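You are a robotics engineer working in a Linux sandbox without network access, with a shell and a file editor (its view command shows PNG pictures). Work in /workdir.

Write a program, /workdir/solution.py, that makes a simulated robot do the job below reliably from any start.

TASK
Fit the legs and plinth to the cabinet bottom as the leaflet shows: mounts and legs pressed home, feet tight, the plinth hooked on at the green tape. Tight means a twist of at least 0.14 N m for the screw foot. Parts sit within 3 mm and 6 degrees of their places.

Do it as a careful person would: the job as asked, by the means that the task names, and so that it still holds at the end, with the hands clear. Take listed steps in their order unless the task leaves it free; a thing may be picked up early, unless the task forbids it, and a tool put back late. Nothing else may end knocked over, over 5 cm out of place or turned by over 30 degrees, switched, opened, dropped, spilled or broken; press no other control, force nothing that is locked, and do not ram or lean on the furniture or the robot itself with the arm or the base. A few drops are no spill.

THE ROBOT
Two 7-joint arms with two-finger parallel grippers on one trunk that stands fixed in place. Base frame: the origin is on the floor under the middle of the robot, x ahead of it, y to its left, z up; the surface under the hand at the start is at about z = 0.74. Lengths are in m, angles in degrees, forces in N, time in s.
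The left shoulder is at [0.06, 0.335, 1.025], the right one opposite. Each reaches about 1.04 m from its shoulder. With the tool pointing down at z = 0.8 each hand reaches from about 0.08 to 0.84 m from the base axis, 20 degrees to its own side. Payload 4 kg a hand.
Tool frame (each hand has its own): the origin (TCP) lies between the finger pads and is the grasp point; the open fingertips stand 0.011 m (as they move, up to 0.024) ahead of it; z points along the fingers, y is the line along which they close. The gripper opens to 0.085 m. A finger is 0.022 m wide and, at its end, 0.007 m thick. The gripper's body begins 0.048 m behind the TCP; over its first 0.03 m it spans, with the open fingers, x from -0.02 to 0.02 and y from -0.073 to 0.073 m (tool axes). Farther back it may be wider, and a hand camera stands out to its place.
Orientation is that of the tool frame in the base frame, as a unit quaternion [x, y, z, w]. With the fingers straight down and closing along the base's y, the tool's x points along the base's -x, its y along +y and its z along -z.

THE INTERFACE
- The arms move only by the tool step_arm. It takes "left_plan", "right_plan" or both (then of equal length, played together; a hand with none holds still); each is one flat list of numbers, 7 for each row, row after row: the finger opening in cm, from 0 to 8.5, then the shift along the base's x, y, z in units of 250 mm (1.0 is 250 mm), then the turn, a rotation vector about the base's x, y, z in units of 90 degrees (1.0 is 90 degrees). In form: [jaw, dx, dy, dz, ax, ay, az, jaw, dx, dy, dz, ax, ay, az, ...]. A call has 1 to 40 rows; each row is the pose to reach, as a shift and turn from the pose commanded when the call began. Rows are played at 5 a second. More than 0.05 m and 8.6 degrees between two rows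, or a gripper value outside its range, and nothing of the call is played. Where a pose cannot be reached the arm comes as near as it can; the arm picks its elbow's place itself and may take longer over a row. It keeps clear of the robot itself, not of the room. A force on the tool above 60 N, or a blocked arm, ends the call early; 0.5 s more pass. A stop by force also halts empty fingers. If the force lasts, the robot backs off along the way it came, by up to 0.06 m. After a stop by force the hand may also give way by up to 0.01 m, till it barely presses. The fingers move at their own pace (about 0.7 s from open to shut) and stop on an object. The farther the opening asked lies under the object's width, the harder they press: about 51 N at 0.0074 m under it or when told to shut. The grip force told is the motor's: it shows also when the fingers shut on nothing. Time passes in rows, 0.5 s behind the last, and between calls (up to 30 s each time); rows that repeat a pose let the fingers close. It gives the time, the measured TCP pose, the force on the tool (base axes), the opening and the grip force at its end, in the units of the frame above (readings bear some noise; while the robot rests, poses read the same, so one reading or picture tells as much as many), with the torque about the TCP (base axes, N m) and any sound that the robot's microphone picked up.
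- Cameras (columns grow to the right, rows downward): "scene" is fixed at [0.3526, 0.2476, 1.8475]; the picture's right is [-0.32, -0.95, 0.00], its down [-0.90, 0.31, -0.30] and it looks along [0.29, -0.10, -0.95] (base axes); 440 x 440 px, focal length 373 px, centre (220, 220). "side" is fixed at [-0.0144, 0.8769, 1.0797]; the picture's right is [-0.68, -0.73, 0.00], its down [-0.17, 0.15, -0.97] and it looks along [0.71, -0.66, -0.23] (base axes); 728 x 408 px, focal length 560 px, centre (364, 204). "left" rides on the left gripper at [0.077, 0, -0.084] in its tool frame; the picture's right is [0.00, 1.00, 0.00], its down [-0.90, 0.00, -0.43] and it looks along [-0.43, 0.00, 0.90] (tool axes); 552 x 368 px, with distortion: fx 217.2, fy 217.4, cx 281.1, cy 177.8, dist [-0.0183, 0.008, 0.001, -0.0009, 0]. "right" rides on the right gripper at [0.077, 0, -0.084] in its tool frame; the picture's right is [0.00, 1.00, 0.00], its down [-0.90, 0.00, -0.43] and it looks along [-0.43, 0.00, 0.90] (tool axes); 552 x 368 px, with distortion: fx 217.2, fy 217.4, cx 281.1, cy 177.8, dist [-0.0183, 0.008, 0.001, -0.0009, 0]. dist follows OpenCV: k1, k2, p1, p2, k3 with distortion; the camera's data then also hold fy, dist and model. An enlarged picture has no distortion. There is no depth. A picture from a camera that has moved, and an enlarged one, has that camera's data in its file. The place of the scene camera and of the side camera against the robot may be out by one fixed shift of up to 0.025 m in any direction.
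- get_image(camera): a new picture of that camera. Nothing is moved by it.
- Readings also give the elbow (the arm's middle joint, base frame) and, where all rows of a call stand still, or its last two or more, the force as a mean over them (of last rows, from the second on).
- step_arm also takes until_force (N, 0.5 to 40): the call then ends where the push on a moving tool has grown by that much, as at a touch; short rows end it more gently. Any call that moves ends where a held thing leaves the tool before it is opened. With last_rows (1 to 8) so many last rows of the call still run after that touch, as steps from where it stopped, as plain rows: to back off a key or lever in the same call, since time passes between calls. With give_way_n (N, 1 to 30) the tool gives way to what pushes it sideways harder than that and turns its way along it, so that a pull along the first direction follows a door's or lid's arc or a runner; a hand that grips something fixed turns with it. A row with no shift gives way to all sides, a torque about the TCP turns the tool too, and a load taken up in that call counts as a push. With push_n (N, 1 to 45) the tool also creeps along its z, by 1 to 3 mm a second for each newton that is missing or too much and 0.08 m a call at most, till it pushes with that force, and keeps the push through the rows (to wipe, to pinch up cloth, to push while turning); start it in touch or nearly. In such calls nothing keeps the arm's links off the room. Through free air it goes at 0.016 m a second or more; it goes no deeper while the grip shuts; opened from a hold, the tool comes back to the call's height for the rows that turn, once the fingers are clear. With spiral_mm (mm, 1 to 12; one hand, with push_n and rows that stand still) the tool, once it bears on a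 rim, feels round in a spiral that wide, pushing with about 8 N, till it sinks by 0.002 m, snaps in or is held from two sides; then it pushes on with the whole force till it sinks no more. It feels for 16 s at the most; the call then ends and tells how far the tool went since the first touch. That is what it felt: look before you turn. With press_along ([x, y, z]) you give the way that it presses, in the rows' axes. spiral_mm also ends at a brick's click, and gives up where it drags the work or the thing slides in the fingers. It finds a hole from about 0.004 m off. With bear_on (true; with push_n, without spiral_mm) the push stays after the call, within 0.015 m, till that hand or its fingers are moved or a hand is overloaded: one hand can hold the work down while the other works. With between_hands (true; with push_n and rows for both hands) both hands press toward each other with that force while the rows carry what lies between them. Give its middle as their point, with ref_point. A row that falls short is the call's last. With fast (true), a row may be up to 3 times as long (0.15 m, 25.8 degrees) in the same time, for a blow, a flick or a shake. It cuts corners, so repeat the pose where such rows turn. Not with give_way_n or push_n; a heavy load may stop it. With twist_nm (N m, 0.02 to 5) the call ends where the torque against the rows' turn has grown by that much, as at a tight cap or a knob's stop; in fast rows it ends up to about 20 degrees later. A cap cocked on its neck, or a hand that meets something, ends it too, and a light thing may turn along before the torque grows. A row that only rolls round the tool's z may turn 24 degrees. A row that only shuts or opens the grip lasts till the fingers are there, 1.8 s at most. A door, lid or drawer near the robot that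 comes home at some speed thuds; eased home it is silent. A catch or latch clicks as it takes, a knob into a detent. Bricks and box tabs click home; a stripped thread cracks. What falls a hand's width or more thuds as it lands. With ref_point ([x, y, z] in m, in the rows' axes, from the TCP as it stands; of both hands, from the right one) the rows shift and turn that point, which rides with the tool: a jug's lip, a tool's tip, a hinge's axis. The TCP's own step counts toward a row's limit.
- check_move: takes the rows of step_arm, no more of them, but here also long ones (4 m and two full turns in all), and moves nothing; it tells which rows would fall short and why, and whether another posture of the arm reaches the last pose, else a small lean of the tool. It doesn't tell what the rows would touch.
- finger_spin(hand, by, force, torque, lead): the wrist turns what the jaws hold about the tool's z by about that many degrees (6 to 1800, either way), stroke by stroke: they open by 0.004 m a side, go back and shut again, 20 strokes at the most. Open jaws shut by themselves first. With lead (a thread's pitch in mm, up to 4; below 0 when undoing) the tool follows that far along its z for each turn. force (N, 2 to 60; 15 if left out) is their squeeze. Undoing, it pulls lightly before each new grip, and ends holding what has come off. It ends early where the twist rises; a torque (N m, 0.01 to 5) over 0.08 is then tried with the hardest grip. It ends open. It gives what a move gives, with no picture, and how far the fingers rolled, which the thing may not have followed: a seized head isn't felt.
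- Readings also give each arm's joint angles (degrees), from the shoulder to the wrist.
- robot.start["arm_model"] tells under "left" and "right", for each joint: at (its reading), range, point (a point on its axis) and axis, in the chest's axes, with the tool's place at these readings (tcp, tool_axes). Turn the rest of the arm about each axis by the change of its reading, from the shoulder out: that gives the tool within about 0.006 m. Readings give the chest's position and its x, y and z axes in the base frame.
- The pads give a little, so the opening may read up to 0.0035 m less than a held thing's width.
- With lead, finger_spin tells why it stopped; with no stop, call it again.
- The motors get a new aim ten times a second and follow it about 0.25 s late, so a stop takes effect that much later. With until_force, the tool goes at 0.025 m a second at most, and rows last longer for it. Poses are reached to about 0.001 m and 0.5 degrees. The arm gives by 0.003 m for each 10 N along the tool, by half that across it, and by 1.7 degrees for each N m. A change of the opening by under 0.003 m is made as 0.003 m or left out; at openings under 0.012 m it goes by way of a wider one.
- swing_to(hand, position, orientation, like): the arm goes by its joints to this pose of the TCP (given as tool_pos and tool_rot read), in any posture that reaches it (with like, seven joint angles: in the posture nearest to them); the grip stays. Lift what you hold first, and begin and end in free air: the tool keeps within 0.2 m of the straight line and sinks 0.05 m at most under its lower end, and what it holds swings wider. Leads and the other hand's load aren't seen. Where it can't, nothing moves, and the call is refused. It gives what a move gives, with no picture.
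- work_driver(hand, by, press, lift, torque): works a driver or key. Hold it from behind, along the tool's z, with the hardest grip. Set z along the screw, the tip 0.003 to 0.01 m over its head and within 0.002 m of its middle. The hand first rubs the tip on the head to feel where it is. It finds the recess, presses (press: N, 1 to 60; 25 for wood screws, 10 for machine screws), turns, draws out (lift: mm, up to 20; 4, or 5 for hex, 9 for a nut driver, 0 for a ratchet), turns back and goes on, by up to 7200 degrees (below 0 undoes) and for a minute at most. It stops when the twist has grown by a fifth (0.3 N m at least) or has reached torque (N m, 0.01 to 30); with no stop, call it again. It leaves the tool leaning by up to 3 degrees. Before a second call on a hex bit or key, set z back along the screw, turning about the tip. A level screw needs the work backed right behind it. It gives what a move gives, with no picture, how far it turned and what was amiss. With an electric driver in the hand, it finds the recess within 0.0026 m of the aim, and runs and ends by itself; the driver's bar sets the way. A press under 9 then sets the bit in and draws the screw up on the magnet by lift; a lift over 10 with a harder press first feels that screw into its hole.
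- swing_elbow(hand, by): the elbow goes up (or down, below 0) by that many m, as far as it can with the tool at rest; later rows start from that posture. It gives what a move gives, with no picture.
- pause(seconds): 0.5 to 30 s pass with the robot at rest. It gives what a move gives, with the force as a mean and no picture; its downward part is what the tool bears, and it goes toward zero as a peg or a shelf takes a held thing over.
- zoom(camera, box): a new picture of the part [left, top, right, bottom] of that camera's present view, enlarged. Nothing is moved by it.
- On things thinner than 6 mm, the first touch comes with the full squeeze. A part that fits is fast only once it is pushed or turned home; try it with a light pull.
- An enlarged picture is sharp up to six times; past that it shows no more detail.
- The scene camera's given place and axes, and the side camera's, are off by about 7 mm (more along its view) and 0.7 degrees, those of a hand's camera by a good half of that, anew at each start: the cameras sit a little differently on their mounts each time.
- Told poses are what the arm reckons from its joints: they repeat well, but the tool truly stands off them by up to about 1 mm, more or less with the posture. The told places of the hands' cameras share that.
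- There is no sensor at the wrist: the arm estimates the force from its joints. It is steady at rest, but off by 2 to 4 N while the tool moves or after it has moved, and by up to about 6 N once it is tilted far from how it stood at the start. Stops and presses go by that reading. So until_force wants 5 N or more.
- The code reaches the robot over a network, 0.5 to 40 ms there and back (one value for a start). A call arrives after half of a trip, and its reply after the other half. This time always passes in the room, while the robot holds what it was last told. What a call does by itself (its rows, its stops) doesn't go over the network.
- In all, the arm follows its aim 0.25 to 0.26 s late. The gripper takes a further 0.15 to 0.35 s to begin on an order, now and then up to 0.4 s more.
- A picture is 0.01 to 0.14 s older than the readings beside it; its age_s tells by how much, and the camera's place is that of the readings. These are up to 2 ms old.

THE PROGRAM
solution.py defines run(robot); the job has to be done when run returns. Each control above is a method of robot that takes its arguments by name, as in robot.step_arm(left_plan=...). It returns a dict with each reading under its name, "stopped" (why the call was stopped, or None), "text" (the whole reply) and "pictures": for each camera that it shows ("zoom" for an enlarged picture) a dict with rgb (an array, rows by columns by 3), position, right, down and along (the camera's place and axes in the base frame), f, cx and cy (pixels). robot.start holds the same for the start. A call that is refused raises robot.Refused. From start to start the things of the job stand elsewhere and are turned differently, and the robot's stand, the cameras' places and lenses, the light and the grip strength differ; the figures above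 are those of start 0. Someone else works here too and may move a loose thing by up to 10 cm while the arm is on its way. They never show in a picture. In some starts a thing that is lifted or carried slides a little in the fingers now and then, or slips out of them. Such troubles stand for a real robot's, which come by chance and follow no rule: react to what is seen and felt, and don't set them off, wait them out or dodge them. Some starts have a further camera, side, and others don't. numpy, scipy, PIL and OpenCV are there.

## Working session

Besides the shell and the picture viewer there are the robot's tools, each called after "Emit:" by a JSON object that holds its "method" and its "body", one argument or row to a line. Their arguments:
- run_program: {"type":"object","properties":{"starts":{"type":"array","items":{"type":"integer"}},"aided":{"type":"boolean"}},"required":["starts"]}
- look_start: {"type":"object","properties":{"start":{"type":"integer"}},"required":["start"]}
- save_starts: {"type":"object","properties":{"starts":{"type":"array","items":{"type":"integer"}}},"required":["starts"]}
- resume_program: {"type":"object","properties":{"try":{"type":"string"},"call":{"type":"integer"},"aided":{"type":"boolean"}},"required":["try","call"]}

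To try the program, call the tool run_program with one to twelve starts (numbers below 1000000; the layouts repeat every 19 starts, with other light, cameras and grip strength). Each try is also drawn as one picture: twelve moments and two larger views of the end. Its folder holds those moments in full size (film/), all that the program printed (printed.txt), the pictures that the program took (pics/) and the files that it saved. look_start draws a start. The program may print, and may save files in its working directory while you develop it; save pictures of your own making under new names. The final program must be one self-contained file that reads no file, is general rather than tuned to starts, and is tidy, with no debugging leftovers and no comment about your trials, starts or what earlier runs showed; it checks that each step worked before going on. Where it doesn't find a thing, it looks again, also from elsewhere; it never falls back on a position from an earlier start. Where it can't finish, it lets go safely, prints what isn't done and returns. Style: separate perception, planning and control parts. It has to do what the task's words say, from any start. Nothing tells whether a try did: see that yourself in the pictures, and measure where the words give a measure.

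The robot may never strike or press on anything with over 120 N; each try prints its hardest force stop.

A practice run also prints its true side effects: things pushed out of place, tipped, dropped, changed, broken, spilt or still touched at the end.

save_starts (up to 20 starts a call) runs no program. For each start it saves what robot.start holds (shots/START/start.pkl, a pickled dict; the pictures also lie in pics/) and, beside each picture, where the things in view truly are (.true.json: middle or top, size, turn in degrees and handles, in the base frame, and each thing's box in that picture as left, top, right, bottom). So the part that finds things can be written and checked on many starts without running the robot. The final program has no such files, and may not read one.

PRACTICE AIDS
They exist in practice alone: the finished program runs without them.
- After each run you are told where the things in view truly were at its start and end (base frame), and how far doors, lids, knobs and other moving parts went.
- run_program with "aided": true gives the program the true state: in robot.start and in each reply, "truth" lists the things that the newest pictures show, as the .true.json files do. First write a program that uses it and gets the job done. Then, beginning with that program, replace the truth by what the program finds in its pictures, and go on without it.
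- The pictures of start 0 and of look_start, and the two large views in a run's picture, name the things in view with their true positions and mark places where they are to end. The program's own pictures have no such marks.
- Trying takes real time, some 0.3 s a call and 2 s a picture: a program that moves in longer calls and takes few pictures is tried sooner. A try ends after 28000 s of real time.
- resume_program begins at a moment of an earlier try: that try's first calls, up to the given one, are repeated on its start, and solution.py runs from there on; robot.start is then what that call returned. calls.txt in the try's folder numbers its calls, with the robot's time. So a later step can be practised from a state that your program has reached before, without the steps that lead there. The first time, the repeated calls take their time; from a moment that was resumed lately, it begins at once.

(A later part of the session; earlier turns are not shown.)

```bash
cd /workdir && cat src/70_job.py
```

```text
# ======================================================================================
# Job
# ======================================================================================

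STEPS = ((MOUNT, (1, 3, 0, 2)), (LEG, (1, 3, 0, 2)), (CLIP, (1, 0)), (FOOT, (1, 3, 0, 2)), (PLINTH, (0,)))
HOLE_NAMES = ("near hole at the tape", "far hole at the tape", "near hole away from the tape", "far hole away from the tape")
ATTEMPTS = 6
TIGHT = 0.27


class Workplace:
    """The hands, the cameras and what they know; finding, taking and putting down parts."""

    def __init__(self, robot):
        readings = dict(robot.start)
        self.hands = [Hand(robot, name, readings) for name in ("left", "right")]
        self.arms = [hand.arm for hand in self.hands]
        self.scene = Camera(robot, "scene")
        self.bench, self.overlooked = None, 0

    def use(self, index):
        """One hand, once the other is out of its way."""
        self.hands[1 - index].park(self.bench)
        return self.hands[index]

    def park(self):
        for hand in self.hands:
            hand.park(self.bench)

    def calibrate(self):
        """Find the panel, and correct all three cameras on its holes."""
        self.park()
        view = self.scene.overview()
        self.bench = Bench(find_panel(view, TABLE_HEIGHT - PANEL.low[2]))
        self.bench.survey(view)
        panel = blend(self.calibrate_hand(0), self.calibrate_hand(1), [0.5])[0]
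        self.park()
        view = self.scene.overview()
        if offset(find_panel(view, self.bench.panel[2, 3]), self.bench.panel)[0] > 0.002:
            raise Trouble("the panel moved while the cameras were calibrated")
        self.scene.correction = calibrate([view], panel, (0.02, 0.5), (0.0002, 0.05))[0]
        self.bench = Bench(panel)

    def calibrate_hand(self, index):
        """Correct one hand's camera on the holes and its own fingertips; returns the panel's pose as it sees it."""
        hand, bench, views, tips = self.use(index), self.bench, [], []
        far, near = plan_calibration(bench, hand.arm)
        hand.open_to(WIDE_OPEN)
        for tool in far:
            with contextlib.suppress(Trouble):
                hand.travel(bench, tool)
                views.append(hand.view(apply(bench.panel, HOLES), 0.045))
        hand.camera.correction, panel = calibrate(views, bench.panel, (0.004, 0.5), (0.02, 2))
        for tool in itertools.takewhile(lambda tool: not tips, near):
            with contextlib.suppress(Trouble):
                hand.travel(bench, tool)
                tips = fingertip_landmarks(hand.view(apply(hand.pose, np.vstack(pad_pieces(hand.width))), 0.012), hand.width)
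        hand.camera.correction, panel = calibrate(views, panel, (0.004, 0.5), (0.02, 2), tips)
        return panel

    def survey(self, wanted):
        """Look over the table; the hands search for what the scene camera does not show."""
        self.park()
        bench = self.bench
        bench.survey(self.scene.overview())
        lacking = not any(part.kind is wanted and not bench.doubted(part) for part in bench.loose)
        if lacking or bench.missing(*KINDS) > self.overlooked:
            for spot in search_spots(bench, camera_pose(self.scene.first)[:3, 3]):
                if not bench.missing(MOUNT, LEG, CLIP, FOOT):
                    break
                for hand in itertools.islice(self.looks(spot, 0.3), 1):
                    view = hand.view(spot + circle(0.16, 0))
                    bench.hide_known(view)
                    bench.gather(view)
            self.overlooked = bench.missing(*KINDS)

    def looks(self, point, distance, across=0 * UP):
        """Bring a hand's camera to one place after another from which it sees a point, and yield that hand."""
        for index, tool in itertools.islice(plan_looks(self.bench, self.arms, point, distance, across), 5):
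            hand = self.use(index)
            hand.open_to(WIDE_OPEN)
            try:
                hand.travel(self.bench, tool)
            except Trouble:
                continue
            yield hand

    def locate(self, hand, part):
        """Measure a loose part anew from where the hand is."""
        view = hand.view(part.vertices, 0.025)
        hide_others(view, self.bench.parts(without=part), part, 0)
        found = refind(view, part, self.bench.panel)
        if found is None:
            self.bench.loose.remove(part)
            self.bench.doubts.append(part.middle)
            raise Trouble(f"the {part.kind.name} is not where it was")
        part.studied &= np.linalg.norm(found.middle - part.middle) < 0.015
        part.pose = found.pose

    def study(self, part):
        """Look closely at the plinth's ends, or at a leg to turn its pose so that z points to the threaded end."""
        if part.kind is PLINTH:
            for hand in itertools.islice(self.looks(apply(part.pose, BOARD.high[2] * UP), 0.3), 1):
                self.locate(hand, part)
        elif part.kind is LEG:
            part.pose = self.read_leg(part)
        part.studied = True

    def read_leg(self, leg):
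        for hand in self.looks(leg.middle, 0.2, leg.pose[:3, 2]):
            self.locate(hand, leg)
            ways, clarity = (leg.pose, reversed_leg(leg.pose)), []
            for pose in ways:
                view = hand.view(apply(pose, circle(0.016, LEG.solids[0].top - THREAD_LENGTH)), 0.012)
                hide_parts(view, [part for part in self.bench.parts(without=leg) if screens(part, view, leg)])
                clarity.append(seam_clarity(view, pose))
            if max(clarity) > max(4.5, 2 * min(clarity)):
                return ways[np.argmax(clarity)]
        raise Trouble("the leg's threaded end is not made out")

    def fetch(self, part, goal):
        """Get a part into a hand in a grasp that suits its goal, putting it down in between if need be."""
        for _ in range(7):
            if not part.studied:
                self.study(part)
            move = plan_move(self.bench, self.arms, part, goal)
            hand = self.approach(move)
            if self.take(hand, part, move):
                if move.final:
                    return hand
                part = self.put_down(hand, move.destination)
        raise Trouble(f"no grasp of the {part.kind.name} suits its place")

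    def approach(self, move):
        """Bring the open hand of a move near to where it is to grip."""
        hand = self.use(move.arm)
        hand.open_to(move.width + jaw_play(self.bench, move.pick[None], move.width)[0])
        hand.travel(self.bench, backed(move.pick, STANDOFF), [move.pick, shifted(move.pick, 0.05 * UP)])
        return hand

    def take(self, hand, part, move):
        """Look at a part from close by, grip and lift it; False if it lies so that the move must be planned anew."""
        believed = part.pose
        self.locate(hand, part)
        pick = part.pose @ inverse(believed) @ move.pick
        cost = reaching(hand.arm, pick[None], 0.04, crowding(self.bench, pick[None], move.width, part))[0]
        if not part.studied or cost > move.cost + 1 and not np.all(np.less(offset(pick, move.pick), (0.001, 1))):
            return False
        self.grip(hand, part, pick, move.width)
        hand.move(shifted(hand.pose, 0.04 * UP), step=0.012)
        return True

    def grip(self, hand, part, pick, width):
        hand.close_in(pick)
        hand.grip(width)
        self.bench.loose.remove(part)
        hand.load = Load(part.kind, inverse(hand.pose) @ part.pose, width, part.pose)

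    def check_load(self, hand):
        """See how the part sits in the fingers, as it may have slid."""
        load = hand.load
        view = hand.view(hand.held.vertices)
        hide_others(view, self.bench.parts(), hand.held, 0.001)
        grasp = find_held(view, load.kind, load.grasp)
        if grasp is not None:
            load.grasp = grasp

    def sight(self, hand, hole):
        """Correct the panel's place on a close view of one hole or what stands in it; False if that is not seen."""
        view = hand.view(self.bench.station(hole), 0.025)
        hide_parts(view, [hand.held] if hand.load else [])
        return self.bench.sight(view, hole)

    def find_panel_again(self):
        self.park()
        self.bench.panel = find_panel(self.scene.overview(), self.bench.panel[2, 3], [self.bench.panel])

    def inspect(self, kind, hole):
        """See how a part sits that should be on the panel; if it is not seen and can have come off, it counts as lost."""
        bench = self.bench
        aim = apply(bench.seat(kind, hole), SLOT if kind is CLIP else kind.vertices[:, 2].max() * UP)
        for hand in itertools.islice(self.looks(aim, 0.27), 3):
            self.sight(hand, hole)
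            target = Part(kind, bench.seat(kind, hole))
            view = hand.view(target.vertices, 0.035)
            others = [bench.part_at(*place) for place in bench.fitted if place != (kind, hole)]
            hide_others(view, bench.loose + [part for part in others if kind is not CLIP or part.kind is not MOUNT], target, 0.001)
            pose = find_seated(view, kind, target.pose)
            if pose is not None:
                return bench.record(kind, hole, pose)
        if kind is not CLIP or (FOOT, hole) not in bench.fitted:
            del bench.fitted[kind, hole]
        raise Trouble(f"the {kind.name} is not seen on its place")

    def let_go(self, hand):
        width = hand.load.width
        hand.open_to(width + max(jaw_play(self.bench, hand.pose[None], width)[0], min(JAW_PLAYS)))
        hand.move(backed(hand.pose, STANDOFF), step=0.012)

    def put_down(self, hand, destination):
        """Set the load down until it is felt to bear; returns it as a loose part."""
        load = hand.load
        tool = plan_release(self.bench, hand.arm, load, destination, 0.04)[1]
        destination = tool @ load.grasp
        hand.travel(self.bench, shifted(tool, 0.04 * UP), [tool, backed(tool, STANDOFF)])
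        self.check_load(hand)
        tool = destination @ inverse(load.grasp)
        hand.move(shifted(tool, 0.03 * UP), shifted(tool, 0.01 * UP), step=0.012)
        hand.feel(shifted(tool, -0.003 * UP), 6, 0.0015)
        self.bench.loose.append(Part(load.kind, destination, studied=True))
        self.let_go(hand)
        return self.bench.loose[-1]

    def recover(self):
        """After a trouble: put down what is held and draw back."""
        for hand in self.hands:
            with contextlib.suppress(Trouble):
                if hand.holds():
                    self.set_aside(hand)
            with contextlib.suppress(Trouble):
                if hand.holds():
                    hand.feel(shifted(hand.pose, -0.19 * UP), 6)
            if not hand.is_at(hand.home):
                with contextlib.suppress(Trouble):
                    hand.open_to(max(hand.jaw, hand.width + min(JAW_PLAYS)))
                    hand.feel(backed(hand.pose, 0.05), 15)

    def set_aside(self, hand):
        load = hand.load
        places = staging_poses(self.bench, Part(load.kind, load.origin)) + [load.origin]
        costs = [plan_release(self.bench, hand.arm, load, place, 0.04)[0] for place in places]
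        if np.isfinite(min(costs)):
            self.put_down(hand, places[np.argmin(costs)])


class Assembly(Workplace):
    """The steps of the leaflet."""

    def fit(self, kind, hole, attempt):
        """Bring one part to its hole and make it fast; a further attempt goes on from where the last one got."""
        if (kind, hole) in self.bench.fitted:
            self.find_panel_again()
            self.inspect(kind, hole)
        elif self.put_on(kind, hole, attempt):
            return
        {MOUNT: self.press_home, LEG: self.press_home, CLIP: self.set_right, FOOT: self.screw_tight,
         PLINTH: self.set_right}[kind](kind, hole)

    def put_on(self, kind, hole, attempt):
        """Fetch a part and leave it in its place; returns whether it was heard to snap home there."""
        bench = self.bench
        self.survey(kind)
        if kind is PLINTH and attempt < ATTEMPTS - 2:
            for place in [place for place in bench.fitted if place[0] is CLIP]:
                self.set_right(*place)
        parts = rank_parts(bench, self.arms, kind, bench.seat(kind, hole))
        if not parts:
            raise Trouble(f"no {kind.name} is found")
        hand = self.fetch(parts[attempt // 2 % len(parts)], bench.seat(kind, hole))
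        try:
            self.hook_on(hand, hole) if kind is PLINTH else self.enter(hand, hole)
            if kind in (MOUNT, LEG) and not hand.snapped:
                hand.press()
        except Trouble:
            if not hand.holds():
                bench.record(kind, hole)
            raise
        bench.record(kind, hole, shifted(bench.seat(kind, hole), (kind is FOOT) * THREAD_TURNS * THREAD_PITCH * UP))
        snapped = hand.snapped and kind in (MOUNT, LEG)
        self.let_go(hand)
        return snapped

    def line_up(self, hand, hole):
        """Look at the load and at its place from close by; returns the tool pose that would seat it."""
        bench, load = self.bench, hand.load
        entry = ENTRY[load.kind] * UP
        for again in (True, False):
            cost, tool = plan_release(bench, hand.arm, load, bench.seat(load.kind, hole), entry[2] + 0.01)
            if not np.isfinite(cost):
                raise Trouble(f"the {load.kind.name} cannot be fitted as it is held")
            seat = inverse(bench.panel) @ tool @ load.grasp
            hover = plan_hover(bench, hand.arm, load, tool, bench.station(hole), hole)
            hand.travel(bench, hover, [shifted(tool, entry + 0.025 * UP), tool, backed(tool, STANDOFF)])
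            self.check_load(hand)
            if self.sight(hand, hole) or not again:
                return bench.panel @ seat @ inverse(load.grasp)
            self.find_panel_again()

    def enter(self, hand, hole):
        """Feel the load into its hole, or onto its leg, as far as it goes with a light push."""
        kind = hand.load.kind
        for radius in (3, 5, 5):
            tool = self.line_up(hand, hole)
            above, mouth = (shifted(tool, (ENTRY[kind] + height) * UP) for height in (0.025, 0.005))
            hand.move(above, mouth, step=0.012)
            height, goal = np.inf, tool[2, 3] + ENTERED[kind]
            while hand.pose[2, 3] < height - 0.003:
                height = hand.pose[2, 3]
                hand.feel(shifted(hand.pose, (goal - 0.005 - height) * UP), 7, 0.003)
                if hand.pose[2, 3] > goal and not hand.snapped:
                    hand.seek(radius)
                if hand.pose[2, 3] < goal or hand.snapped:
                    return
            hand.move(shifted(hand.pose, (above[2, 3] - hand.pose[2, 3]) * UP), step=0.008)
        raise Trouble(f"the {kind.name} does not go on")

    def hook_on(self, hand, hole):
        """Lower the plinth's tongues into the clips' slots."""
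        for _ in range(2):
            tool = self.line_up(hand, hole)
            outward, mouth = -self.bench.panel[:3, 1], shifted(tool, (ENTRY[PLINTH] + 0.008) * UP)
            hand.move(shifted(mouth, 0.012 * outward + 0.02 * UP), shifted(mouth, 0.012 * outward), step=0.012)
            for shift in (0, 0.0015, -0.0015, 0.003, -0.003):
                hand.feel(shifted(mouth, shift * outward), 8, 0.003)
                hand.feel(shifted(tool, shift * outward - 0.004 * UP), 8, 0.002)
                if hand.pose[2, 3] < tool[2, 3] + ENTERED[PLINTH]:
                    return
                hand.move(shifted(mouth, shift * outward), step=0.008)
            hand.move(shifted(mouth, 0.03 * outward), step=0.008)
        raise Trouble("the plinth's tongues do not find the slots")

    def press_home(self, kind, hole):
        """Press on top of a mount or leg with the fingertips, until it snaps or is felt to be down."""
        opening, top = {MOUNT: 0.031, LEG: 0.012}[kind], kind.vertices[:, 2].max()
        index, tool = plan_press(self.bench, self.arms, hole, apply(self.bench.seat(kind, hole), top * UP), opening)
        hand = self.use(index)
        hand.open_to(opening)
        hand.travel(self.bench, shifted(tool, 0.04 * UP), [tool])
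        if hand.feel(shifted(tool, -0.006 * UP), 7, 0.003) > 0.001:
            hand.press()
        height = hand.pose[2, 3] - tool[2, 3]
        hand.move(shifted(tool, 0.05 * UP), step=0.012)
        if not hand.snapped and not -0.004 < height < 0.0015:
            raise Trouble(f"the {kind.name} does not go home")
        self.bench.record(kind, hole)

    def set_right(self, kind, hole):
        """See that a clip's slot faces outward, or that the plinth stands in its place; if not, correct it."""
        bench = self.bench
        for _ in range(6):
            self.inspect(kind, hole)
            part, seat = bench.part_at(kind, hole), bench.seat(kind, hole)
            shift, angle = (part.pose - seat)[:3, 3], offset(part.pose, seat)[1]
            if angle < 4.5 and np.hypot(*shift[:2]) < 0.002 and shift[2] < 0.004:
                return
            goal = blend(part.pose, seat, [40 / max(angle, 40)])[0]
            with bench.loosened(kind, hole) as part:
                move = plan_move(bench, self.arms, part, goal, direct=True)
                hand = self.approach(move)
                self.grip(hand, part, move.pick, move.width)
                hand.feel(shifted(goal @ inverse(hand.load.grasp), 0.0005 * UP), 12, 0.001)
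                self.let_go(hand)
        raise Trouble(f"the {kind.name} does not stay in its place")

    def screw_tight(self, kind, hole):
        """Turn a foot clockwise, stroke by stroke, until the twist stops it again and again at the same angle."""
        bench, width = self.bench, kind.holds[0].width
        for index, tools in plan_strokes(bench, self.arms, hole)[:4]:
            hand = self.use(index)
            hand.open_to(width + max(JAW_PLAYS))
            with contextlib.suppress(Trouble):
                hand.travel(bench, backed(tools[0], STANDOFF), tools[::3])
                break
        else:
            raise Trouble("the foot cannot be reached to turn it")
        tools = inverse(bench.part_at(kind, hole).pose) @ tools
        self.sight(hand, hole)
        foot, panel, stops = bench.part_at(kind, hole).pose, bench.panel, 0
        left = (foot[2, 3] - bench.seat(kind, hole)[2, 3]) / THREAD_PITCH * 360
        hand.close_in(foot @ tools[0])
        for _ in range(60):
            hand.grip(width)
            angle, stopped = hand.twist(foot @ tools, TIGHT, left)
            foot, left = shifted(foot, -angle / 360 * THREAD_PITCH * UP), left - angle
            hand.open_to(width + max(JAW_PLAYS))
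            stops = 0 if not stopped else stops + 1 if angle < 10 else 1
            tight = stops >= (2 if left < 60 else 4)
            if tight or not stopped and left < -30:
                break
            hand.move(*(foot @ tools[int(np.clip(angle / STROKE_STEP - 0.5, 0, len(tools) - 1))::-1]))
        hand.move(backed(hand.pose, STANDOFF), step=0.012)
        if not tight:
            self.find_panel_again()
            if offset(bench.panel, panel)[1] < 5:
                raise Trouble("the foot does not get tight")
        bench.record(kind, hole)

    def persist(self, step):
        """Try a step again, after a fresh look, as long as there is hope."""
        for attempt in range(ATTEMPTS):
            try:
                return step(attempt)
            except Trouble as trouble:
                print(f"Trouble: {trouble}.")
                self.recover()
        raise Trouble("it does not work out")

    def work(self):
        todo = [(kind, hole) for kind, holes in STEPS for hole in holes]
        try:
            self.persist(lambda attempt: self.calibrate())
            while todo:
                self.persist(functools.partial(self.fit, *todo[0]))
                todo.pop(0)
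        except Trouble:
            print("Not done: " + "; ".join(kind.name if kind is PLINTH else f"{kind.name} at the {HOLE_NAMES[hole]}"
                                           for kind, hole in todo))
        with contextlib.suppress(Trouble):
            self.park()


def run(robot):
    Assembly(robot).work()
```

```bash
cd /workdir && cat src/35_bench.py src/40_kinematics.py; cat dbg.sh lg.sh t_dbg.py; cat exp/trace.py
```

```text
class Bench:
    """What is known of the table: the panel, the parts fitted to it, the loose parts and the fixtures."""

    def __init__(self, panel):
        self.panel = panel
        self.fitted = {}
        self.loose = []
        self.doubts = []
        self.table = self.rack = self.stand = self.leaflet = None

    def seat(self, kind, hole):
        return self.panel @ frame(HOLES[hole]) @ SEATS[kind]

    def record(self, kind, hole, pose=None):
        """Note a part as being on the panel: on its seat, or at the pose where it was measured."""
        self.fitted[kind, hole] = inverse(self.panel) @ (self.seat(kind, hole) if pose is None else pose)

    def part_at(self, kind, hole):
        return Part(kind, self.panel @ self.fitted[kind, hole])

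    @contextlib.contextmanager
    def loosened(self, kind, hole):
        """Count a fitted part as loose for a while, so that it can be gripped."""
        part = self.part_at(kind, hole)
        del self.fitted[kind, hole]
        self.loose.append(part)
        try:
            yield part
        finally:
            self.loose = [other for other in self.loose if other is not part]
            self.record(kind, hole, part.pose)

    def parts(self, without=None, but_hole=None):
        """All known parts, save one loose part or those at one hole."""
        fitted = [self.part_at(kind, hole) for kind, hole in self.fitted if hole != but_hole or kind is PLINTH]
        return [part for part in self.loose if part is not without] + fitted

    def surfaces(self):
        return [(TABLE, self.panel), (PANEL, self.panel)]

    def things(self, without=None, but_hole=None):
        """(solid, pose) of all that stands on the table or the panel, save one loose part or those at one hole."""
        solids = [(solid, part.pose) for part in self.parts(without, but_hole) for solid in part.kind.solids]
        fixtures = (RACK, self.rack), (PLINTH_STAND, self.stand), (LEAFLET, self.leaflet)
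        return solids + [(solid, pose) for solid, pose in fixtures if pose is not None]

    def doubted(self, part):
        """Whether a part lies at a place where a close look has shown none."""
        return any(np.linalg.norm(part.middle - place) < 0.02 for place in self.doubts)

    def missing(self, *kinds):
        return sum(kind.count for kind in kinds) - sum(part.kind in kinds and not self.doubted(part) for part in self.parts())

    def station(self, hole):
        """Points round a hole, and round the top of what stands in it."""
        top = max([0] + [self.part_at(*place).vertices[:, 2].max() - self.panel[2, 3] for place in self.fitted if place[1] == hole])
        return apply(self.panel, HOLES[hole] + np.vstack([circle(0.018, top, 12), circle(0.02, 0, 4)]))

    def hide_known(self, view):
        hide_parts(view, self.parts())
        if self.leaflet is not None:
            view.hide([LEAFLET_FACE], self.leaflet)

    def survey(self, view):
        """Find the panel and everything loose afresh in a view of the whole table.

        A part that was known and is now seen nowhere is taken to lie hidden where it was.
        """
        panel = find_panel(view, self.panel[2, 3], [self.panel])
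        earlier, self.panel, self.loose = self.loose, panel, []
        self.table = find_table(view, panel)
        self.leaflet = find_leaflet(view, panel) if self.leaflet is None else self.leaflet
        self.hide_known(view)
        plinth = find_plinth(view, view.over(self.table), panel) if self.missing(PLINTH) else None
        if plinth:
            self.loose.append(plinth)
            self.stand = plinth.pose
            view.hide([BOARD.vertices], plinth.pose, 0)
        self.gather(view)
        rack = find_rack(view, [part for part in self.loose if part.kind is MOUNT])
        self.rack = self.rack if rack is None else rack
        for part in earlier:
            if self.missing(part.kind) and all(np.linalg.norm(part.middle - new.middle) > 0.03 for new in self.loose):
                self.loose.append(part)

    def gather(self, view):
        """Add the missing small parts that a view shows, trying first the ways in which parts are laid out."""
        area = view.over(self.table)
        view.hidden |= 1 - cv2.erode(area, disc(2))
        for family, ways in itertools.product(((CLIP,), (MOUNT, LEG, FOOT)), ("laid_out", "rests")):
            choices = [(kind, rest) for kind in family if self.missing(kind) for rest in getattr(kind, ways)]
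            hidden = view.hidden.copy()
            found = find_parts(view, area, choices, self.panel) if choices else []
            view.hidden = hidden
            for part in sorted(found, key=lambda part: -part.support):
                if self.missing(part.kind):
                    self.loose.append(part)
                    hide_parts(view, [part], 0)

    def sight(self, view, hole):
        """Shift the panel to where a close view shows one hole or what stands in it; False if that is not seen."""
        pieces = [apply(self.fitted[kind, hole], piece) for kind in (MOUNT, LEG, FOOT) if (kind, hole) in self.fitted
                  for piece in kind.pieces]
        if pieces:
            clips = [self.part_at(CLIP, hole)] if (CLIP, hole) in self.fitted else []
            hide_others(view, self.parts(but_hole=hole) + clips, Part(LEG, self.seat(LEG, hole)), 0.002)
            fit = fit_outline([view], pieces, grey_edge, self.panel, [0.005, 0.005, 0, 0, 0, 0], 0.008)
            seen = fit.pose if fit.support > 0.6 and fit.seen > 0.2 else None
        else:
            pixel = dict(match_holes(view, self.panel, 0.02)).get(hole)
            seen = None if pixel is None else shifted(
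                self.panel, view.on_level(pixel, self.panel[2, 3]) - apply(self.panel, HOLES[hole]))
        if seen is not None:
            self.panel = seen
        return seen is not None
# ======================================================================================
# Planning
# ======================================================================================

class ArmModel:
    """Kinematics of one arm: where its joints put the tool, and which poses it reaches well."""

    SWIVELS = np.array([-45, -20, 0, 20, 45])
    MARGINS = np.array([5, 5, 5, 0, 5, 2, 12])
    ELBOW_UP = np.array([[-180, 180], [-2, 110], [-100, 100], *[[-180, 180]] * 4])

    def __init__(self, model, chest):
        points = apply(chest, np.array(model["point"]))
        axes = unit(np.array(model["axis"]) @ chest[:3, :3].T)
        tool = chest @ frame(model["tcp"], Rotation.from_matrix(np.array(model["tool_axes"]).T).as_matrix())
        for joint in reversed(range(7)):
            undo = turned(np.eye(4), turn(axes[joint], -model["at"][joint]), points[joint])
            points[joint + 1:] = apply(undo, points[joint + 1:])
            axes[joint + 1:] = axes[joint + 1:] @ undo[:3, :3].T
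            tool = undo @ tool
        self.points, self.axes, self.tool = points, axes, tool
        self.limits = np.clip(model["range"], self.ELBOW_UP[:, :1], self.ELBOW_UP[:, 1:])
        self.signs = np.sign([axis[1 if joint % 2 else 2] for joint, axis in enumerate(axes)])
        self.shoulder = np.array([points[0, 0], points[0, 1], points[1, 2]])
        self.upper, self.fore = points[3, 2] - points[1, 2], points[5, 2] - points[3, 2]
        self.hand = tool[2, 3] - points[5, 2]
        self.outward = np.sign(self.shoulder[1])

    def chain(self, joints):
        """The tool's pose, and a point on each joint's axis and that axis, at these joint angles."""
        pose, points, axes = np.eye(4), np.empty((7, 3)), np.empty((7, 3))
        rotations = Rotation.from_rotvec(self.axes * joints[:, None], degrees=True).as_matrix()
        for joint, (point, rotation) in enumerate(zip(self.points, rotations)):
            points[joint], axes[joint] = pose[:3, :3] @ point + pose[:3, 3], pose[:3, :3] @ self.axes[joint]
            pose[:3, :3] = pose[:3, :3] @ rotation
            pose[:3, 3] = points[joint] - pose[:3, :3] @ point
        return pose @ self.tool, points, axes

    def postures(self, poses):
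        """Approximate joint angles (poses x options x 7) and how strained each option is."""
        wrist = poses[:, :3, 3] - self.hand * poses[:, :3, 2] - self.shoulder
        span = np.linalg.norm(wrist, axis=1)
        length = np.clip(span, 0.2, self.upper + self.fore - 1e-4)
        along = unit(wrist)
        above = unit(UP - along * along[:, 2:])
        foot = (self.upper ** 2 - self.fore ** 2 + length ** 2) / (2 * length)
        rise = np.sqrt(np.maximum(self.upper ** 2 - foot ** 2, 0))
        options, strains = [], []
        for swivel in self.SWIVELS:
            side = np.cos(np.radians(swivel)) * above + np.sin(np.radians(swivel)) * np.cross(above, along)
            elbow = along * foot[:, None] + side * rise[:, None]
            q1, q2 = heading(elbow), angle_between(elbow, UP)
            base = turn(UP, q1) @ turn(Y, q2)
            forearm = np.einsum("nji,nj->ni", base, along * length[:, None] - elbow)
            q3, q4 = heading(forearm), angle_between(forearm, UP)
            base = base @ turn(UP, q3) @ turn(Y, q4)
            rest = np.swapaxes(base, 1, 2) @ poses[:, :3, :3] @ self.tool[:3, :3].T
            q5, q6 = heading(rest[:, :, 2]), angle_between(rest[:, :, 2], UP)
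            q7 = np.degrees(np.arctan2(rest[:, 2, 1], -rest[:, 2, 0]))
            for wrist_angles in ((q5, q6, q7), (q5 + 180, -q6, q7 + 180)):
                joints = wrapped(np.column_stack([q1, q2, q3, q4, *wrist_angles]) * self.signs)
                options.append(joints)
                strains.append(self._strain(joints, span) + 0.3 * ((swivel * self.outward - 10) / 45) ** 2)
        return np.stack(options, axis=1), np.stack(strains, axis=1)

    def _strain(self, joints, span):
        room = self.room(joints)
        room[:, 3] = self.limits[3, 1] - joints[:, 3]
        slack = self.upper + self.fore - span
        strain = np.sum(np.maximum(1 - room / [30, 15, 30, 12, 70, 15, 45], 0) ** 2, axis=1)
        strain += 1.5 * np.maximum(1 - slack / 0.05, 0) ** 2 + 0.3 * np.maximum(1 - abs(joints[:, 5]) / 20, 0)
        strain += 0.3 * (joints[:, 4] / 120) ** 2
        return np.where(np.all(room > self.MARGINS + 3, axis=1) & (slack > 0.004), strain, np.inf)

    def strain(self, poses):
        """The least strain with which each pose is reached; infinite where it is not."""
        return self.postures(poses)[1].min(axis=1)

    def solve(self, joints, pose):
        """The joint angles nearest to the given ones that put the tool at a pose; None if there are none."""
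        for _ in range(10):
            tool, points, axes = self.chain(joints)
            spin = np.radians(rotation_vector(pose[:3, :3] @ tool[:3, :3].T))
            error = np.concatenate([pose[:3, 3] - tool[:3, 3], 0.3 * spin])
            jacobian = np.hstack([np.cross(axes, tool[:3, 3] - points), 0.3 * axes]).T
            joints = joints + np.degrees(jacobian.T @ np.linalg.solve(jacobian @ jacobian.T + 1e-4 * np.eye(6), error))
            if np.linalg.norm(error) < 0.002:
                return joints
        return None

    def room(self, joints):
        return np.minimum(joints - self.limits[:, 0], self.limits[:, 1] - joints)

    def follow(self, joints, waypoints):
        """The joint angles in which the arm ends a straight way through poses; None if a joint runs toward its end."""
        margins = np.minimum(self.MARGINS, self.room(joints) - 2)
        for pose in along(waypoints, 0.04):
            joints = self.solve(joints, pose)
            if joints is None or np.any(self.room(joints) < margins):
                return None
        return joints

    def ranked_postures(self, pose, now):
        """Joint angles for one pose, the easiest to take from the present ones first."""
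        options, strains = self.postures(pose[None])
        cost = strains[0] + abs(options[0] - now).max(axis=1) / 250
        solutions = (self.solve(options[0, i], pose) for i in np.argsort(cost) if np.isfinite(cost[i]))
        return (joints for joints in solutions if joints is not None)
#!/bin/bash
# usage: dbg.sh [stop_after|-] [state.pkl]
cd /workdir; : > exp/_opt.py
[ -n "$1" ] && [ "$1" != "-" ] && echo "STOP_AFTER=$1" >> exp/_opt.py
[ -n "$2" ] && python3 -c "import base64,sys;print('RESUME=%r'%base64.b64encode(open('$2','rb').read()).decode())" >> exp/_opt.py
[ -f exp/_extra.py ] && cat exp/_extra.py >> exp/_opt.py
python3 build.py exp/trace.py exp/_opt.py
#!/bin/bash
# lg.sh run from to : compact log between call numbers
awk -v a=${2:-0} -v b=${3:-99999} '{n=substr($0,2,4)+0; if(n>=a&&n<=b) print}' /workdir/runs/$1/log.txt | sed -e 's/the commanded pose is now the measured one//; s/(left hand)//; s/(right hand)//; s/step_ //; s/ hand would fall short: row [0-9, ]*//; s/(1 is at the shoulder)//; s/  */ /g' | cut -c1-${W:-210}
from t_plan import *
for s,f in ((14,'runs/018_start14/state0540.pkl'),(8,'runs/018_start8/state0475.pkl')):
    st=pickle.load(open(f,'rb')); b=bench_of(st); arms=arms_of(s)
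    p=[p for p in b.loose if p.kind is CLIP][0]; print(p.pose)
    own,w,poor=grasps(CLIP); tools=(p.pose@CLIP.symmetries@own[:,None]); 
    for width in np.unique(w):
        T=tools[w==width].reshape(-1,4,4); c=crowding(b,T,width,p); lean=angle_between(T[:,:3,2],-UP)
        print(width,len(T),'lean ok',(lean<76).sum(),'play',(jaw_play(b,T,width)[lean<76]>0).sum(),'free',np.isfinite(c).sum(),'reach',[np.isfinite(reaching(a,T,0.06,c)).sum() for a in arms],[np.isfinite(reaching(a,T,0.06,np.where(lean<76,0,np.inf))).sum() for a in arms])
    S=staging_poses(b,p); print(len(S))
    start=grasp_table(b,arms,p,p.pose,fine=True)[0]
    print('start',np.isfinite(start).sum(axis=1),'both',[np.isfinite(start+grasp_table(b,arms,p,x)[0]).sum() for x in S])
# ---------------- development tracing ----------------
import pickle, time, traceback, os
np.set_printoptions(precision=1,suppress=True,linewidth=220)
_print=print
def print(*a): TR.log('!!',*a); _print(f'[{TR.calls}]',*a)
class TR:
    job=None; robot=None; n=0; calls=0; truth=[]; last=None; depth=0; clock=0
    @staticmethod
    def log(*a):
        with open('log.txt','a') as f: _print(f'[{TR.calls:4d} {TR.clock:6.1f}]',*a,file=f)
class Spy:
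    def __init__(s,robot): s._r=robot; s.start=robot.start; s.Refused=robot.Refused
    def __getattr__(s,name):
        f=getattr(s._r,name)
        def g(**k):
            TR.calls+=1
            r=f(**k); TR.clock=r.get('clock',TR.clock)
            if r.get('truth') and name=='zoom': TR.truth=r['truth']
            if name=='step_arm' and 'truth' in r and r['truth']: TR.truth=r['truth']
            if name=='zoom': TR.last=r['pictures']['zoom']
            if name=='check_move':
                if 'fall short' in r['text']: TR.log('   check:',r['text'][:170].replace('\n',' '))
                return r
            h=k.get('hand') or ('left' if 'left_plan' in k else 'right')
            if name!='zoom':
                with open('joints.txt','a') as jf: _print(TR.calls,f'{TR.clock:.1f}',name,h[0],len(k.get(h+'_plan',()))//7,np.array(r[h+'_tool_pos'])*1e3,r[h+'_tool_rot'],r[h+'_joint angles'],r[h+'_width'],r[h+'_wrist_force'],r[h+'_ft_torque'],' '.join(l for l in r['text'].split('\n') if not l.startswith(('left_','right_','chest','clock')))[:200],file=jf)
            heard=[l for l in r['text'].split('\n') if l.startswith('heard') or 'went since' in l]
            opts={a:b for a,b in k.items() if 'plan' not in a and a not in('press_along','position','orientation','like')}
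            if name!='zoom' and (r['stopped'] or heard or name!='step_arm' or 'push_n' in k or 'out of reach' in r['text']) and not (name=='swing_to' and not r['stopped']):
                TR.log('  ',name[:5],h[0],opts,np.array(r[h+'_tool_pos'])*1e3,'F',r[h+'_wrist_force'],'M',r[h+'_ft_torque'],'w',r[h+'_width'],'|',(r['stopped'] or '')[8:130],'|',' '.join(heard),('SHORT',r[h+'_joint angles']) if 'out of reach' in r['text'] else '')
            return r
        return g
NAMES={'mount':'leg mount','leg':'cabinet leg','foot':'screw foot','clip':'plinth clip','plinth':'plinth board'}
def versus(kind,pose):
    T=[t for t in TR.truth if t['name']==NAMES[kind.name]]
    if not T: return ''
    c=apply(pose,kind.middle+{CLIP:[0.0098,0,0],PLINTH:[0,0.005,0]}.get(kind,[0,0,0]))
    t=min(T,key=lambda t:np.linalg.norm(np.array(t['centre'])-c))
    ax=pose[:3,2]; yaw=heading(pose[:3,0]) if kind is CLIP else heading(pose[:3,0])-90 if kind is PLINTH else heading(ax)
    return f"err {(c-t['centre'])*1e3} tilt {angle_between(ax,UP):.1f}/{t.get('tilt')} yaw {yaw:.1f}/{t.get('yaw')}"
def shot(tag,view,shapes):
    im=np.clip(view.colours,0,255).astype(np.uint8).copy(); im[view.hidden>0,1]=np.maximum(im[view.hidden>0,1],80)
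    for (pieces,pose),col in zip(shapes,itertools.chain([(255,255,0),(255,0,0)] if len(shapes)==2 else [],itertools.repeat((255,0,0)))):
        if pose is None: continue
        for p in np.clip(view.project(apply(pose,outline(view,pieces,pose,200)[0])),-9,9999): cv2.circle(im,(int(round(p[0])),int(round(p[1]))),0,col,-1)
    cv2.imwrite(f'v{TR.calls:04d}_{tag}.jpg',im[...,::-1],[cv2.IMWRITE_JPEG_QUALITY,92])
def keep(tag,view,**k):
    d=dict(k,rgb=np.clip(view.colours,0,255).astype(np.uint8),hidden=np.packbits(view.hidden>0),pose=view.pose,told=view.told,focal=view.focal,centre=view.centre,truth=TR.truth)
    pickle.dump(d,open(f'k{TR.calls:04d}_{tag}.pkl','wb'))
def wrap(owner,name,after=None,before=None):
    f=owner[name] if isinstance(owner,dict) else getattr(owner,name)
    def g(*a,**k):
        c=before(*a,**k) if before else None
        r=f(*a,**k)
        if after: after(r,c,*a,**k)
        return r
    if isinstance(owner,dict): owner[name]=g
    else: setattr(owner,name,g)
G=globals()
def a_refind(r,c,view,part,panel):
    TR.log(' refind',part.kind.name,None if r is None else f'sup {r.support:.2f} moved {(r.middle-part.middle)*1e3} '+versus(part.kind,r.pose))
    shot('refind',view,[(part.kind.pieces,part.pose),(part.kind.pieces,r and r.pose)]); keep('refind',view,kind=part.kind.name,believed=part.pose,panel=panel)
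wrap(G,'refind',a_refind)
def a_held(r,c,view,kind,grasp):
    tool=view.told@inverse(CAMERA_IN_TOOL)
    TR.log(' held',kind.name,None if r is None else f'shift {(apply(r,kind.middle)-apply(grasp,kind.middle))*1e3} turn {rotation_vector(r[:3,:3]@grasp[:3,:3].T)} '+versus(kind,tool@r),'| before',versus(kind,tool@grasp))
    shot('held',view,[(kind.pieces,tool@grasp),(kind.pieces,None if r is None else tool@r)]); keep('held',view,kind=kind.name,believed=grasp)
wrap(G,'find_held',a_held)
def a_sight(r,c,b,view,hole):
    TR.log(' sight',hole,r,(b.panel[:3,3]-c[:3,3])*1e3,panel_err(b.panel))
    pieces=[apply(b.fitted[k,hole],p) for k in (MOUNT,LEG,FOOT) if (k,hole) in b.fitted for p in k.pieces] or [HOLES[hole]+circle(HOLE_RADIUS,0)]
    shot('sight',view,[(pieces,c),(pieces,b.panel if r else None)]); keep('sight',view,pieces=pieces,believed=c,hole=hole)
wrap(Bench,'sight',a_sight,lambda b,view,hole:b.panel)
def panel_err(P):
    T=[t for t in TR.truth if 'panel' in t['name']]
    return f"panel err {(P[:3,3]-[0,0,0.009]-T[0]['centre'])*1e3} yaw {heading(P[:3,0]):.2f}/{T[0]['yaw']+90}" if T else f'panel {P[:3,3]*1e3} {heading(P[:3,0]):.2f}'
def a_survey(r,c,b,view):
    TR.log('survey',panel_err(b.panel),'loose',' '.join(p.kind.name[0] for p in b.loose),'missing',[b.missing(k) for k in KINDS],'leaflet',b.leaflet is not None,'rack',b.rack is not None)
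    view.hidden[:]=0
    shot('survey',view,[(p.kind.pieces,p.pose) for p in b.parts()]+[([LEAFLET_FACE],b.leaflet)]+[([PANEL_TOP],b.panel)]*3)
wrap(Bench,'survey',a_survey,lambda b,view:keep('survey',view,state=bstate(b)) if len(b.fitted)%3==0 else None)
def a_gather(r,c,b,view):
    if view.width<700: TR.log(' search',[p.kind.name+' '+versus(p.kind,p.pose) for p in b.loose[c:]]); shot('search',view,[(p.kind.pieces,p.pose) for p in b.loose[c:]]+[([PANEL_TOP],None)]*3)
wrap(Bench,'gather',a_gather,lambda b,view:(view.width<700 and keep('search',view,state=bstate(b),table=b.table.corners),len(b.loose))[1])
wrap(G,'seam_clarity',lambda r,c,view,pose:(TR.log(f' seam {r:.1f}',versus(LEG,pose)),shot('seam',view,[(LEG.pieces,pose)])))
wrap(G,'plan_move',lambda m,c,b,arms,part,goal,**k:TR.log(' plan',part.kind.name,part.middle*1e3,'LR'[m.arm],f'cost {m.cost:.1f} lean {angle_between(m.pick[:3,2],-UP):.0f} w {m.width} final {m.final} cpu {time.process_time()-c:.1f}'),lambda *a,**k:time.process_time())
wrap(G,'calibrate',lambda r,c,views,panel,*a:TR.log(' calib',len(views),r[0][:3,3]*1e3,rotation_vector(r[0][:3,:3])*10,len(a[2]) if len(a)>2 else '',panel_err(r[1])))
def foot_yaw(h):
    T=[t for t in TR.truth if t['name']=='screw foot']; P=[t for t in TR.truth if t['name']=='cabinet leg']
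    if not T: return None
    near=lambda T:min(T,key=lambda t:np.linalg.norm(np.array(t['centre'])[:2]-h.pose[:2,3]))
    t=near(T); return t['yaw']-(near(P)['yaw'] if P else 0),t['centre'][2]
def a_twist(r,c,h,s,t,left):
    y=foot_yaw(h); txt=''
    if y and c:
        d=wrapped(c[0]-y[0]-r[0])+r[0]; TR.spun+=d; txt=f'true {d:.0f} total {TR.spun:.0f} z {y[1]}'
    if r[1] or left<130: TR.log(f'   twisted {r[0]:.1f} of {left:.0f}',r[1],txt)
wrap(Hand,'twist',a_twist,lambda h,*a:foot_yaw(h))
wrap(Assembly,'screw_tight',before=lambda *a:setattr(TR,'spun',0))
def a_seated(r,c,view,kind,seat):
    TR.log(' seated',kind.name,None if r is None else f'off {(r[:3,3]-seat[:3,3])*1e3} turn {rotation_vector(r[:3,:3]@seat[:3,:3].T)[2]:.1f} '+versus(kind,r))
    shot('seated',view,[(kind.pieces,seat),(kind.pieces,r)]); keep('seated',view,kind=kind.name,believed=seat)
wrap(G,'find_seated',a_seated)
def bstate(b): return dict(panel=b.panel,fitted={(k.name,h):v for (k,h),v in b.fitted.items()},loose=[(p.kind.name,p.pose) for p in b.loose],rack=b.rack,stand=b.stand,leaflet=b.leaflet,doubts=b.doubts)
def state(job):
    return dict(bstate(job.bench),cams=[(c.first|{'rgb':np.zeros(np.shape(c.first['rgb'])[:2]+(0,))},c.correction,c.balance) for c in (job.hands[0].camera,job.hands[1].camera,job.scene)],calls=TR.calls,overlooked=job.overlooked)
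def b_fit(job,kind,hole,attempt):
    TR.log(f'=== {kind.name} {hole} attempt {attempt}'); pickle.dump(state(job),open(f'state{TR.calls:04d}.pkl','wb'))
wrap(Assembly,'fit',before=b_fit)
def travel(h,b,end,onward=(),f=Hand.travel):
    try: f(h,b,end,onward)
    except Trouble:
        pickle.dump(dict(state=bstate(b),hand=h.name,joints=h.joints,pose=h.pose,end=end,onward=list(onward),spheres=h.spheres()),open(f'k{TR.calls:04d}_travel.pkl','wb')); raise
Hand.travel=travel
RESUME=None; STOP_AFTER=None
def run(robot):
    global STEPS
    spy=Spy(robot); K={k.name:k for k in KINDS}
    if STOP_AFTER is not None: STEPS=STEPS[:STOP_AFTER]
    if RESUME:
        import base64
        s=pickle.loads(base64.b64decode(RESUME)); TR.calls=s['calls']
        G['colour_balance']=lambda p:None
        spy.start=dict(robot.start,pictures={n:c[0] for n,c in zip(('left','right','scene'),s['cams'])})
    job=TR.job=Assembly(spy)
    if RESUME:
        for c,(_,c.correction,c.balance) in zip((job.hands[0].camera,job.hands[1].camera,job.scene),s['cams']): pass
        b=job.bench=Bench(s['panel']); b.fitted={(K[k],h):v for (k,h),v in s['fitted'].items()}; b.loose=[Part(K[k],p) for k,p in s['loose']]
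        b.rack,b.stand,b.leaflet,b.doubts,job.overlooked=s['rack'],s['stand'],s['leaflet'],s['doubts'],s['overlooked']
        job.calibrate=lambda:None
        for h in job.hands: h.jaw=min(h.width,0.085)
        STEPS=[(k,[h for h in hs if (k,h) not in b.fitted]) for k,hs in STEPS]
    try: job.work()
    except Exception: print(traceback.format_exc())
    TR.log('END')
    if TR.truth and job.bench:
        job.scene.picture(job.scene.size/2,1); T=[t for t in TR.truth if 'panel' in t['name']][0]
        P=frame([*T['centre'][:2],.758],turn(UP,T['yaw']+90))
        M=np.array([t['centre'] for t in TR.truth if t['name'] in('leg mount','cabinet leg')]).reshape(-1,3); H=apply(P,HOLES); num=den=0
        for m in M:
            i=np.linalg.norm((H-m)[:,:2],axis=1).argmin()
            if np.linalg.norm((H[i]-m)[:2])<.008: a=(H[i]-P[:3,3])[:2]; b=(m-P[:3,3])[:2]; num+=a[0]*b[1]-a[1]*b[0]; den+=a@b
        if den: P=turned(P,turn(UP,np.degrees(num/den)),P[:3,3])
        TR.log('FINAL panel',P[:3,3]*1e3,f'{heading(P[:3,0]):.2f}')
        for (k,h) in job.bench.fitted: TR.log('FINAL',k.name,h,versus(k,P@frame(HOLES[h])@SEATS[k]))
```

```bash
cd /workdir && for s in 0 1 2 4 7 9; do echo "== $s"; grep -h "twisted\|=== foot" runs/018_start$s/log.txt | cut -c1-100; done | head -190
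```

```text
== 0
[ 414  648.7] === foot 1 attempt 0
[ 451  708.1]    twisted 57.9 of 960 True true 59 total 179 z 0.887
[ 459  726.8]    twisted 29.2 of 782 True true 30 total 330 z 0.886
[ 463  734.0]    twisted 52.4 of 752 True true 52 total 382 z 0.886
[ 483  787.6]    twisted 47.6 of 221 True true 48 total 909 z 0.881
[ 487  796.8]    twisted 98.3 of 173 True true 99 total 1008 z 0.88
[ 491  810.2]    twisted 52.7 of 75 True true 53 total 1061 z 0.88
[ 495  818.6]    twisted 23.6 of 22 True true 24 total 1085 z 0.88
[ 499  824.0]    twisted 0.4 of -2 True true -0 total 1085 z 0.88
[ 501  826.9] === foot 3 attempt 0
[ 540  887.1]    twisted 27.0 of 960 True true 27 total 148 z 0.888
[ 544  893.0]    twisted 19.1 of 932 True true 19 total 167 z 0.887
[ 576  980.8]    twisted 74.3 of 74 True true 74 total 1080 z 0.88
[ 580  987.0]    twisted 0.3 of -0 True true 0 total 1080 z 0.88
[ 582  989.8] === foot 0 attempt 0
[ 649 1133.9]    twisted 100.1 of 120 False true 100 total 1060 z 0.88
[ 653 1143.2]    twisted 19.5 of 20 True true 18 total 1078 z 0.88
[ 657 1148.3]    twisted 0.3 of 0 True true -0 total 1078 z 0.88
[ 659 1151.4] === foot 2 attempt 0
[ 729 1308.7]    twisted 99.5 of 118 False true 99 total 1062 z 0.88
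[ 733 1318.0]    twisted 17.3 of 18 True true 17 total 1079 z 0.88
[ 737 1323.0]    twisted 0.4 of 1 True true 0 total 1079 z 0.88
== 1
[ 411  644.6] === foot 1 attempt 0
[ 450  707.3]    twisted 101.6 of 961 True true 102 total 221 z 0.887
[ 466  751.6]    twisted 68.2 of 498 True true 68 total 650 z 0.883
[ 478  783.4]    twisted 93.7 of 190 True true 94 total 985 z 0.881
[ 482  802.0]    twisted 85.7 of 96 True true 86 total 1071 z 0.88
[ 486  809.0]    twisted 3.2 of 11 True true 3 total 1074 z 0.88
[ 488  811.9] === foot 3 attempt 0
[ 568  968.0]    twisted 94.2 of 119 True true 94 total 1055 z 0.88
[ 572  978.8]    twisted 23.6 of 25 True true 24 total 1079 z 0.88
[ 576  984.0]    twisted 1.0 of 1 True true 1 total 1080 z 0.88
[ 578  986.9] === foot 0 attempt 0
[ 657 1142.3]    twisted 92.1 of 118 True true 92 total 1055 z 0.88
[ 661 1149.8]    twisted 6.6 of 26 True true 7 total 1062 z 0.88
[ 663 1152.8] === foot 2 attempt 0
[ 705 1221.0]    twisted 23.6 of 960 True true 24 total 144 z 0.888
[ 721 1260.8]    twisted 65.5 of 575 True true 66 total 570 z 0.884
[ 741 1316.0]    twisted 30.0 of 30 True true 30 total 1080 z 0.88
[ 745 1321.1]    twisted 0.4 of 0 True true 0 total 1080 z 0.88
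== 2
[ 415  663.7] === foot 1 attempt 0
[ 481  800.8]    twisted 25.4 of 119 True true 47 total 1008 z 0.88
[ 485  811.5]    twisted 50.2 of 94 True true 50 total 1058 z 0.88
[ 489  818.9]    twisted 14.6 of 44 True true 14 total 1072 z 0.88
[ 493  824.2]    twisted 4.9 of 29 True true 5 total 1077 z 0.88
[ 495  827.0] === foot 3 attempt 0
[ 530  877.8]    twisted 69.9 of 1080 True true 70 total 70 z 0.888
[ 534  886.6]    twisted 53.6 of 1010 True true 54 total 124 z 0.888
[ 542  907.1]    twisted 56.0 of 836 True true 55 total 299 z 0.886
[ 550  924.1]    twisted 32.0 of 660 True true 32 total 451 z 0.885
[ 570  974.5]    twisted 12.5 of 148 True true 13 total 945 z 0.881
[ 574  981.3]    twisted 13.1 of 136 True true 13 total 958 z 0.881
[ 578  987.0]    twisted 7.9 of 122 True true 8 total 966 z 0.881
[ 582 1000.4]    twisted 96.5 of 115 True true 97 total 1063 z 0.88
[ 586 1007.7]    twisted 5.6 of 18 True true 5 total 1068 z 0.88
[ 588 1010.7] === foot 0 attempt 0
[ 626 1066.5]    twisted 40.1 of 960 True true 40 total 159 z 0.887
[ 658 1154.7]    twisted 73.8 of 79 True true 73 total 1074 z 0.88
[ 662 1161.1]    twisted 5.3 of 5 True true 5 total 1079 z 0.88
[ 664 1163.9] === foot 2 attempt 0
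[ 733 1321.5]    twisted 97.1 of 119 True true 97 total 1056 z 0.88
[ 737 1330.1]    twisted 13.6 of 22 True true 14 total 1070 z 0.88
[ 741 1335.5]    twisted 7.6 of 8 True true 7 total 1077 z 0.88
== 4
[ 448  699.5] === foot 1 attempt 0
[ 514  846.6]    twisted 99.9 of 119 False true 100 total 1061 z 0.88
[ 518  856.9]    twisted 19.3 of 20 True true 17 total 1078 z 0.88
[ 522  862.1]    twisted 0.8 of 0 True true 1 total 1079 z 0.88
[ 524  865.0] === foot 3 attempt 0
[ 591 1014.4]    twisted 100.1 of 119 False true 100 total 1061 z 0.88
[ 595 1025.0]    twisted 19.2 of 19 True true 20 total 1081 z 0.88
[ 599 1030.1]    twisted 0.4 of -0 True true 1 total 1082 z 0.88
[ 601 1033.1] === foot 0 attempt 0
[ 668 1180.8]    twisted 100.3 of 119 False true 100 total 1062 z 0.88
[ 672 1188.9]    twisted 3.7 of 19 True true 4 total 1066 z 0.88
[ 676 1195.2]    twisted 12.2 of 15 True true 12 total 1078 z 0.88
[ 680 1200.0]    twisted 2.8 of 3 True true 3 total 1081 z 0.88
[ 682 1203.1] === foot 2 attempt 0
[ 754 1360.0]    twisted 99.7 of 117 False true 100 total 1062 z 0.88
[ 758 1369.2]    twisted 11.2 of 18 True true 11 total 1073 z 0.88
[ 762 1375.1]    twisted 6.3 of 6 True true 6 total 1079 z 0.88
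== 7
[ 371  559.9] === foot 1 attempt 0
[ 416  641.0]    twisted 56.3 of 839 True true 56 total 298 z 0.886
[ 428  670.9]    twisted 13.4 of 543 True true 13 total 551 z 0.884
[ 436  689.4]    twisted 62.5 of 410 True true 63 total 734 z 0.883
[ 440  698.1]    twisted 89.4 of 347 True true 89 total 823 z 0.882
[ 444  706.3]    twisted 44.6 of 258 True true 45 total 868 z 0.882
[ 452  729.4]    twisted 77.9 of 93 True true 78 total 1066 z 0.88
[ 456  737.7]    twisted 15.6 of 15 True true 16 total 1082 z 0.88
[ 460  742.0]    twisted 0.6 of -1 True true 0 total 1082 z 0.88
[ 462  745.0] === foot 3 attempt 0
[ 513  840.4]    twisted 59.4 of 601 True true 59 total 539 z 0.884
[ 525  870.9]    twisted 17.7 of 302 True true 18 total 797 z 0.882
[ 537  905.5]    twisted 43.4 of 43 True true 44 total 1081 z 0.88
[ 541  911.0]    twisted 0.4 of 0 True true -0 total 1081 z 0.88
[ 543  913.8] === foot 0 attempt 0
[ 613 1067.2]    twisted 99.8 of 119 False true 100 total 1060 z 0.88
[ 617 1076.9]    twisted 19.1 of 19 True true 19 total 1079 z 0.88
[ 621 1082.1]    twisted 0.6 of -0 True true -0 total 1079 z 0.88
[ 623 1085.1] === foot 2 attempt 0
[ 691 1231.5]    twisted 46.4 of 120 True true 47 total 1007 z 0.88
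[ 695 1245.7]    twisted 73.7 of 74 True true 74 total 1081 z 0.88
[ 699 1251.9]    twisted 0.3 of 0 True true 1 total 1082 z 0.88
== 9
[ 446  721.3] === foot 1 attempt 0
[ 483  781.9]    twisted 9.2 of 1080 True true 9 total 9 z 0.889
[ 487  786.7]    twisted 10.2 of 1071 True true 10 total 19 z 0.889
[ 495  804.5]    twisted 29.1 of 941 True true 29 total 168 z 0.887
[ 507  834.3]    twisted 84.7 of 671 True true 85 total 493 z 0.885
[ 527  894.5]    twisted 99.5 of 107 False true 100 total 1072 z 0.88
[ 531  902.1]    twisted 4.7 of 8 True true 5 total 1077 z 0.88
[ 535  907.1]    twisted 3.8 of 3 True true 3 total 1080 z 0.88
[ 537  909.9] === foot 3 attempt 0
[ 572  961.4] === foot 3 attempt 1
[ 594  989.8]    twisted 20.6 of 1033 True true 21 total 21 z 0.889
[ 637 1094.3]    twisted 70.1 of 50 False true 71 total 1045 z 0.88
[ 641 1103.4]    twisted 17.2 of -20 False true 17 total 1062 z 0.88
[ 651 1113.2] === foot 3 attempt 2
[ 670 1135.0]    twisted 12.8 of 9 True true 13 total 13 z 0.88
[ 674 1140.7]    twisted 3.6 of -4 True true 3 total 16 z 0.88
[ 676 1143.5] === foot 0 attempt 0
[ 742 1286.2]    twisted 100.1 of 120 False true 100 total 1059 z 0.88
[ 746 1294.5]    twisted 9.3 of 20 True true 9 total 1068 z 0.88
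[ 750 1299.3]    twisted 2.1 of 11 True true 2 total 1070 z 0.88
[ 752 1302.1] === foot 2 attempt 0
[ 820 1453.9]    twisted 99.8 of 119 False true 100 total 1062 z 0.88
[ 824 1463.0]    twisted 19.1 of 19 True true 19 total 1081 z 0.88
[ 828 1468.0]    twisted 0.3 of -0 True true 0 total 1081 z 0.88
```

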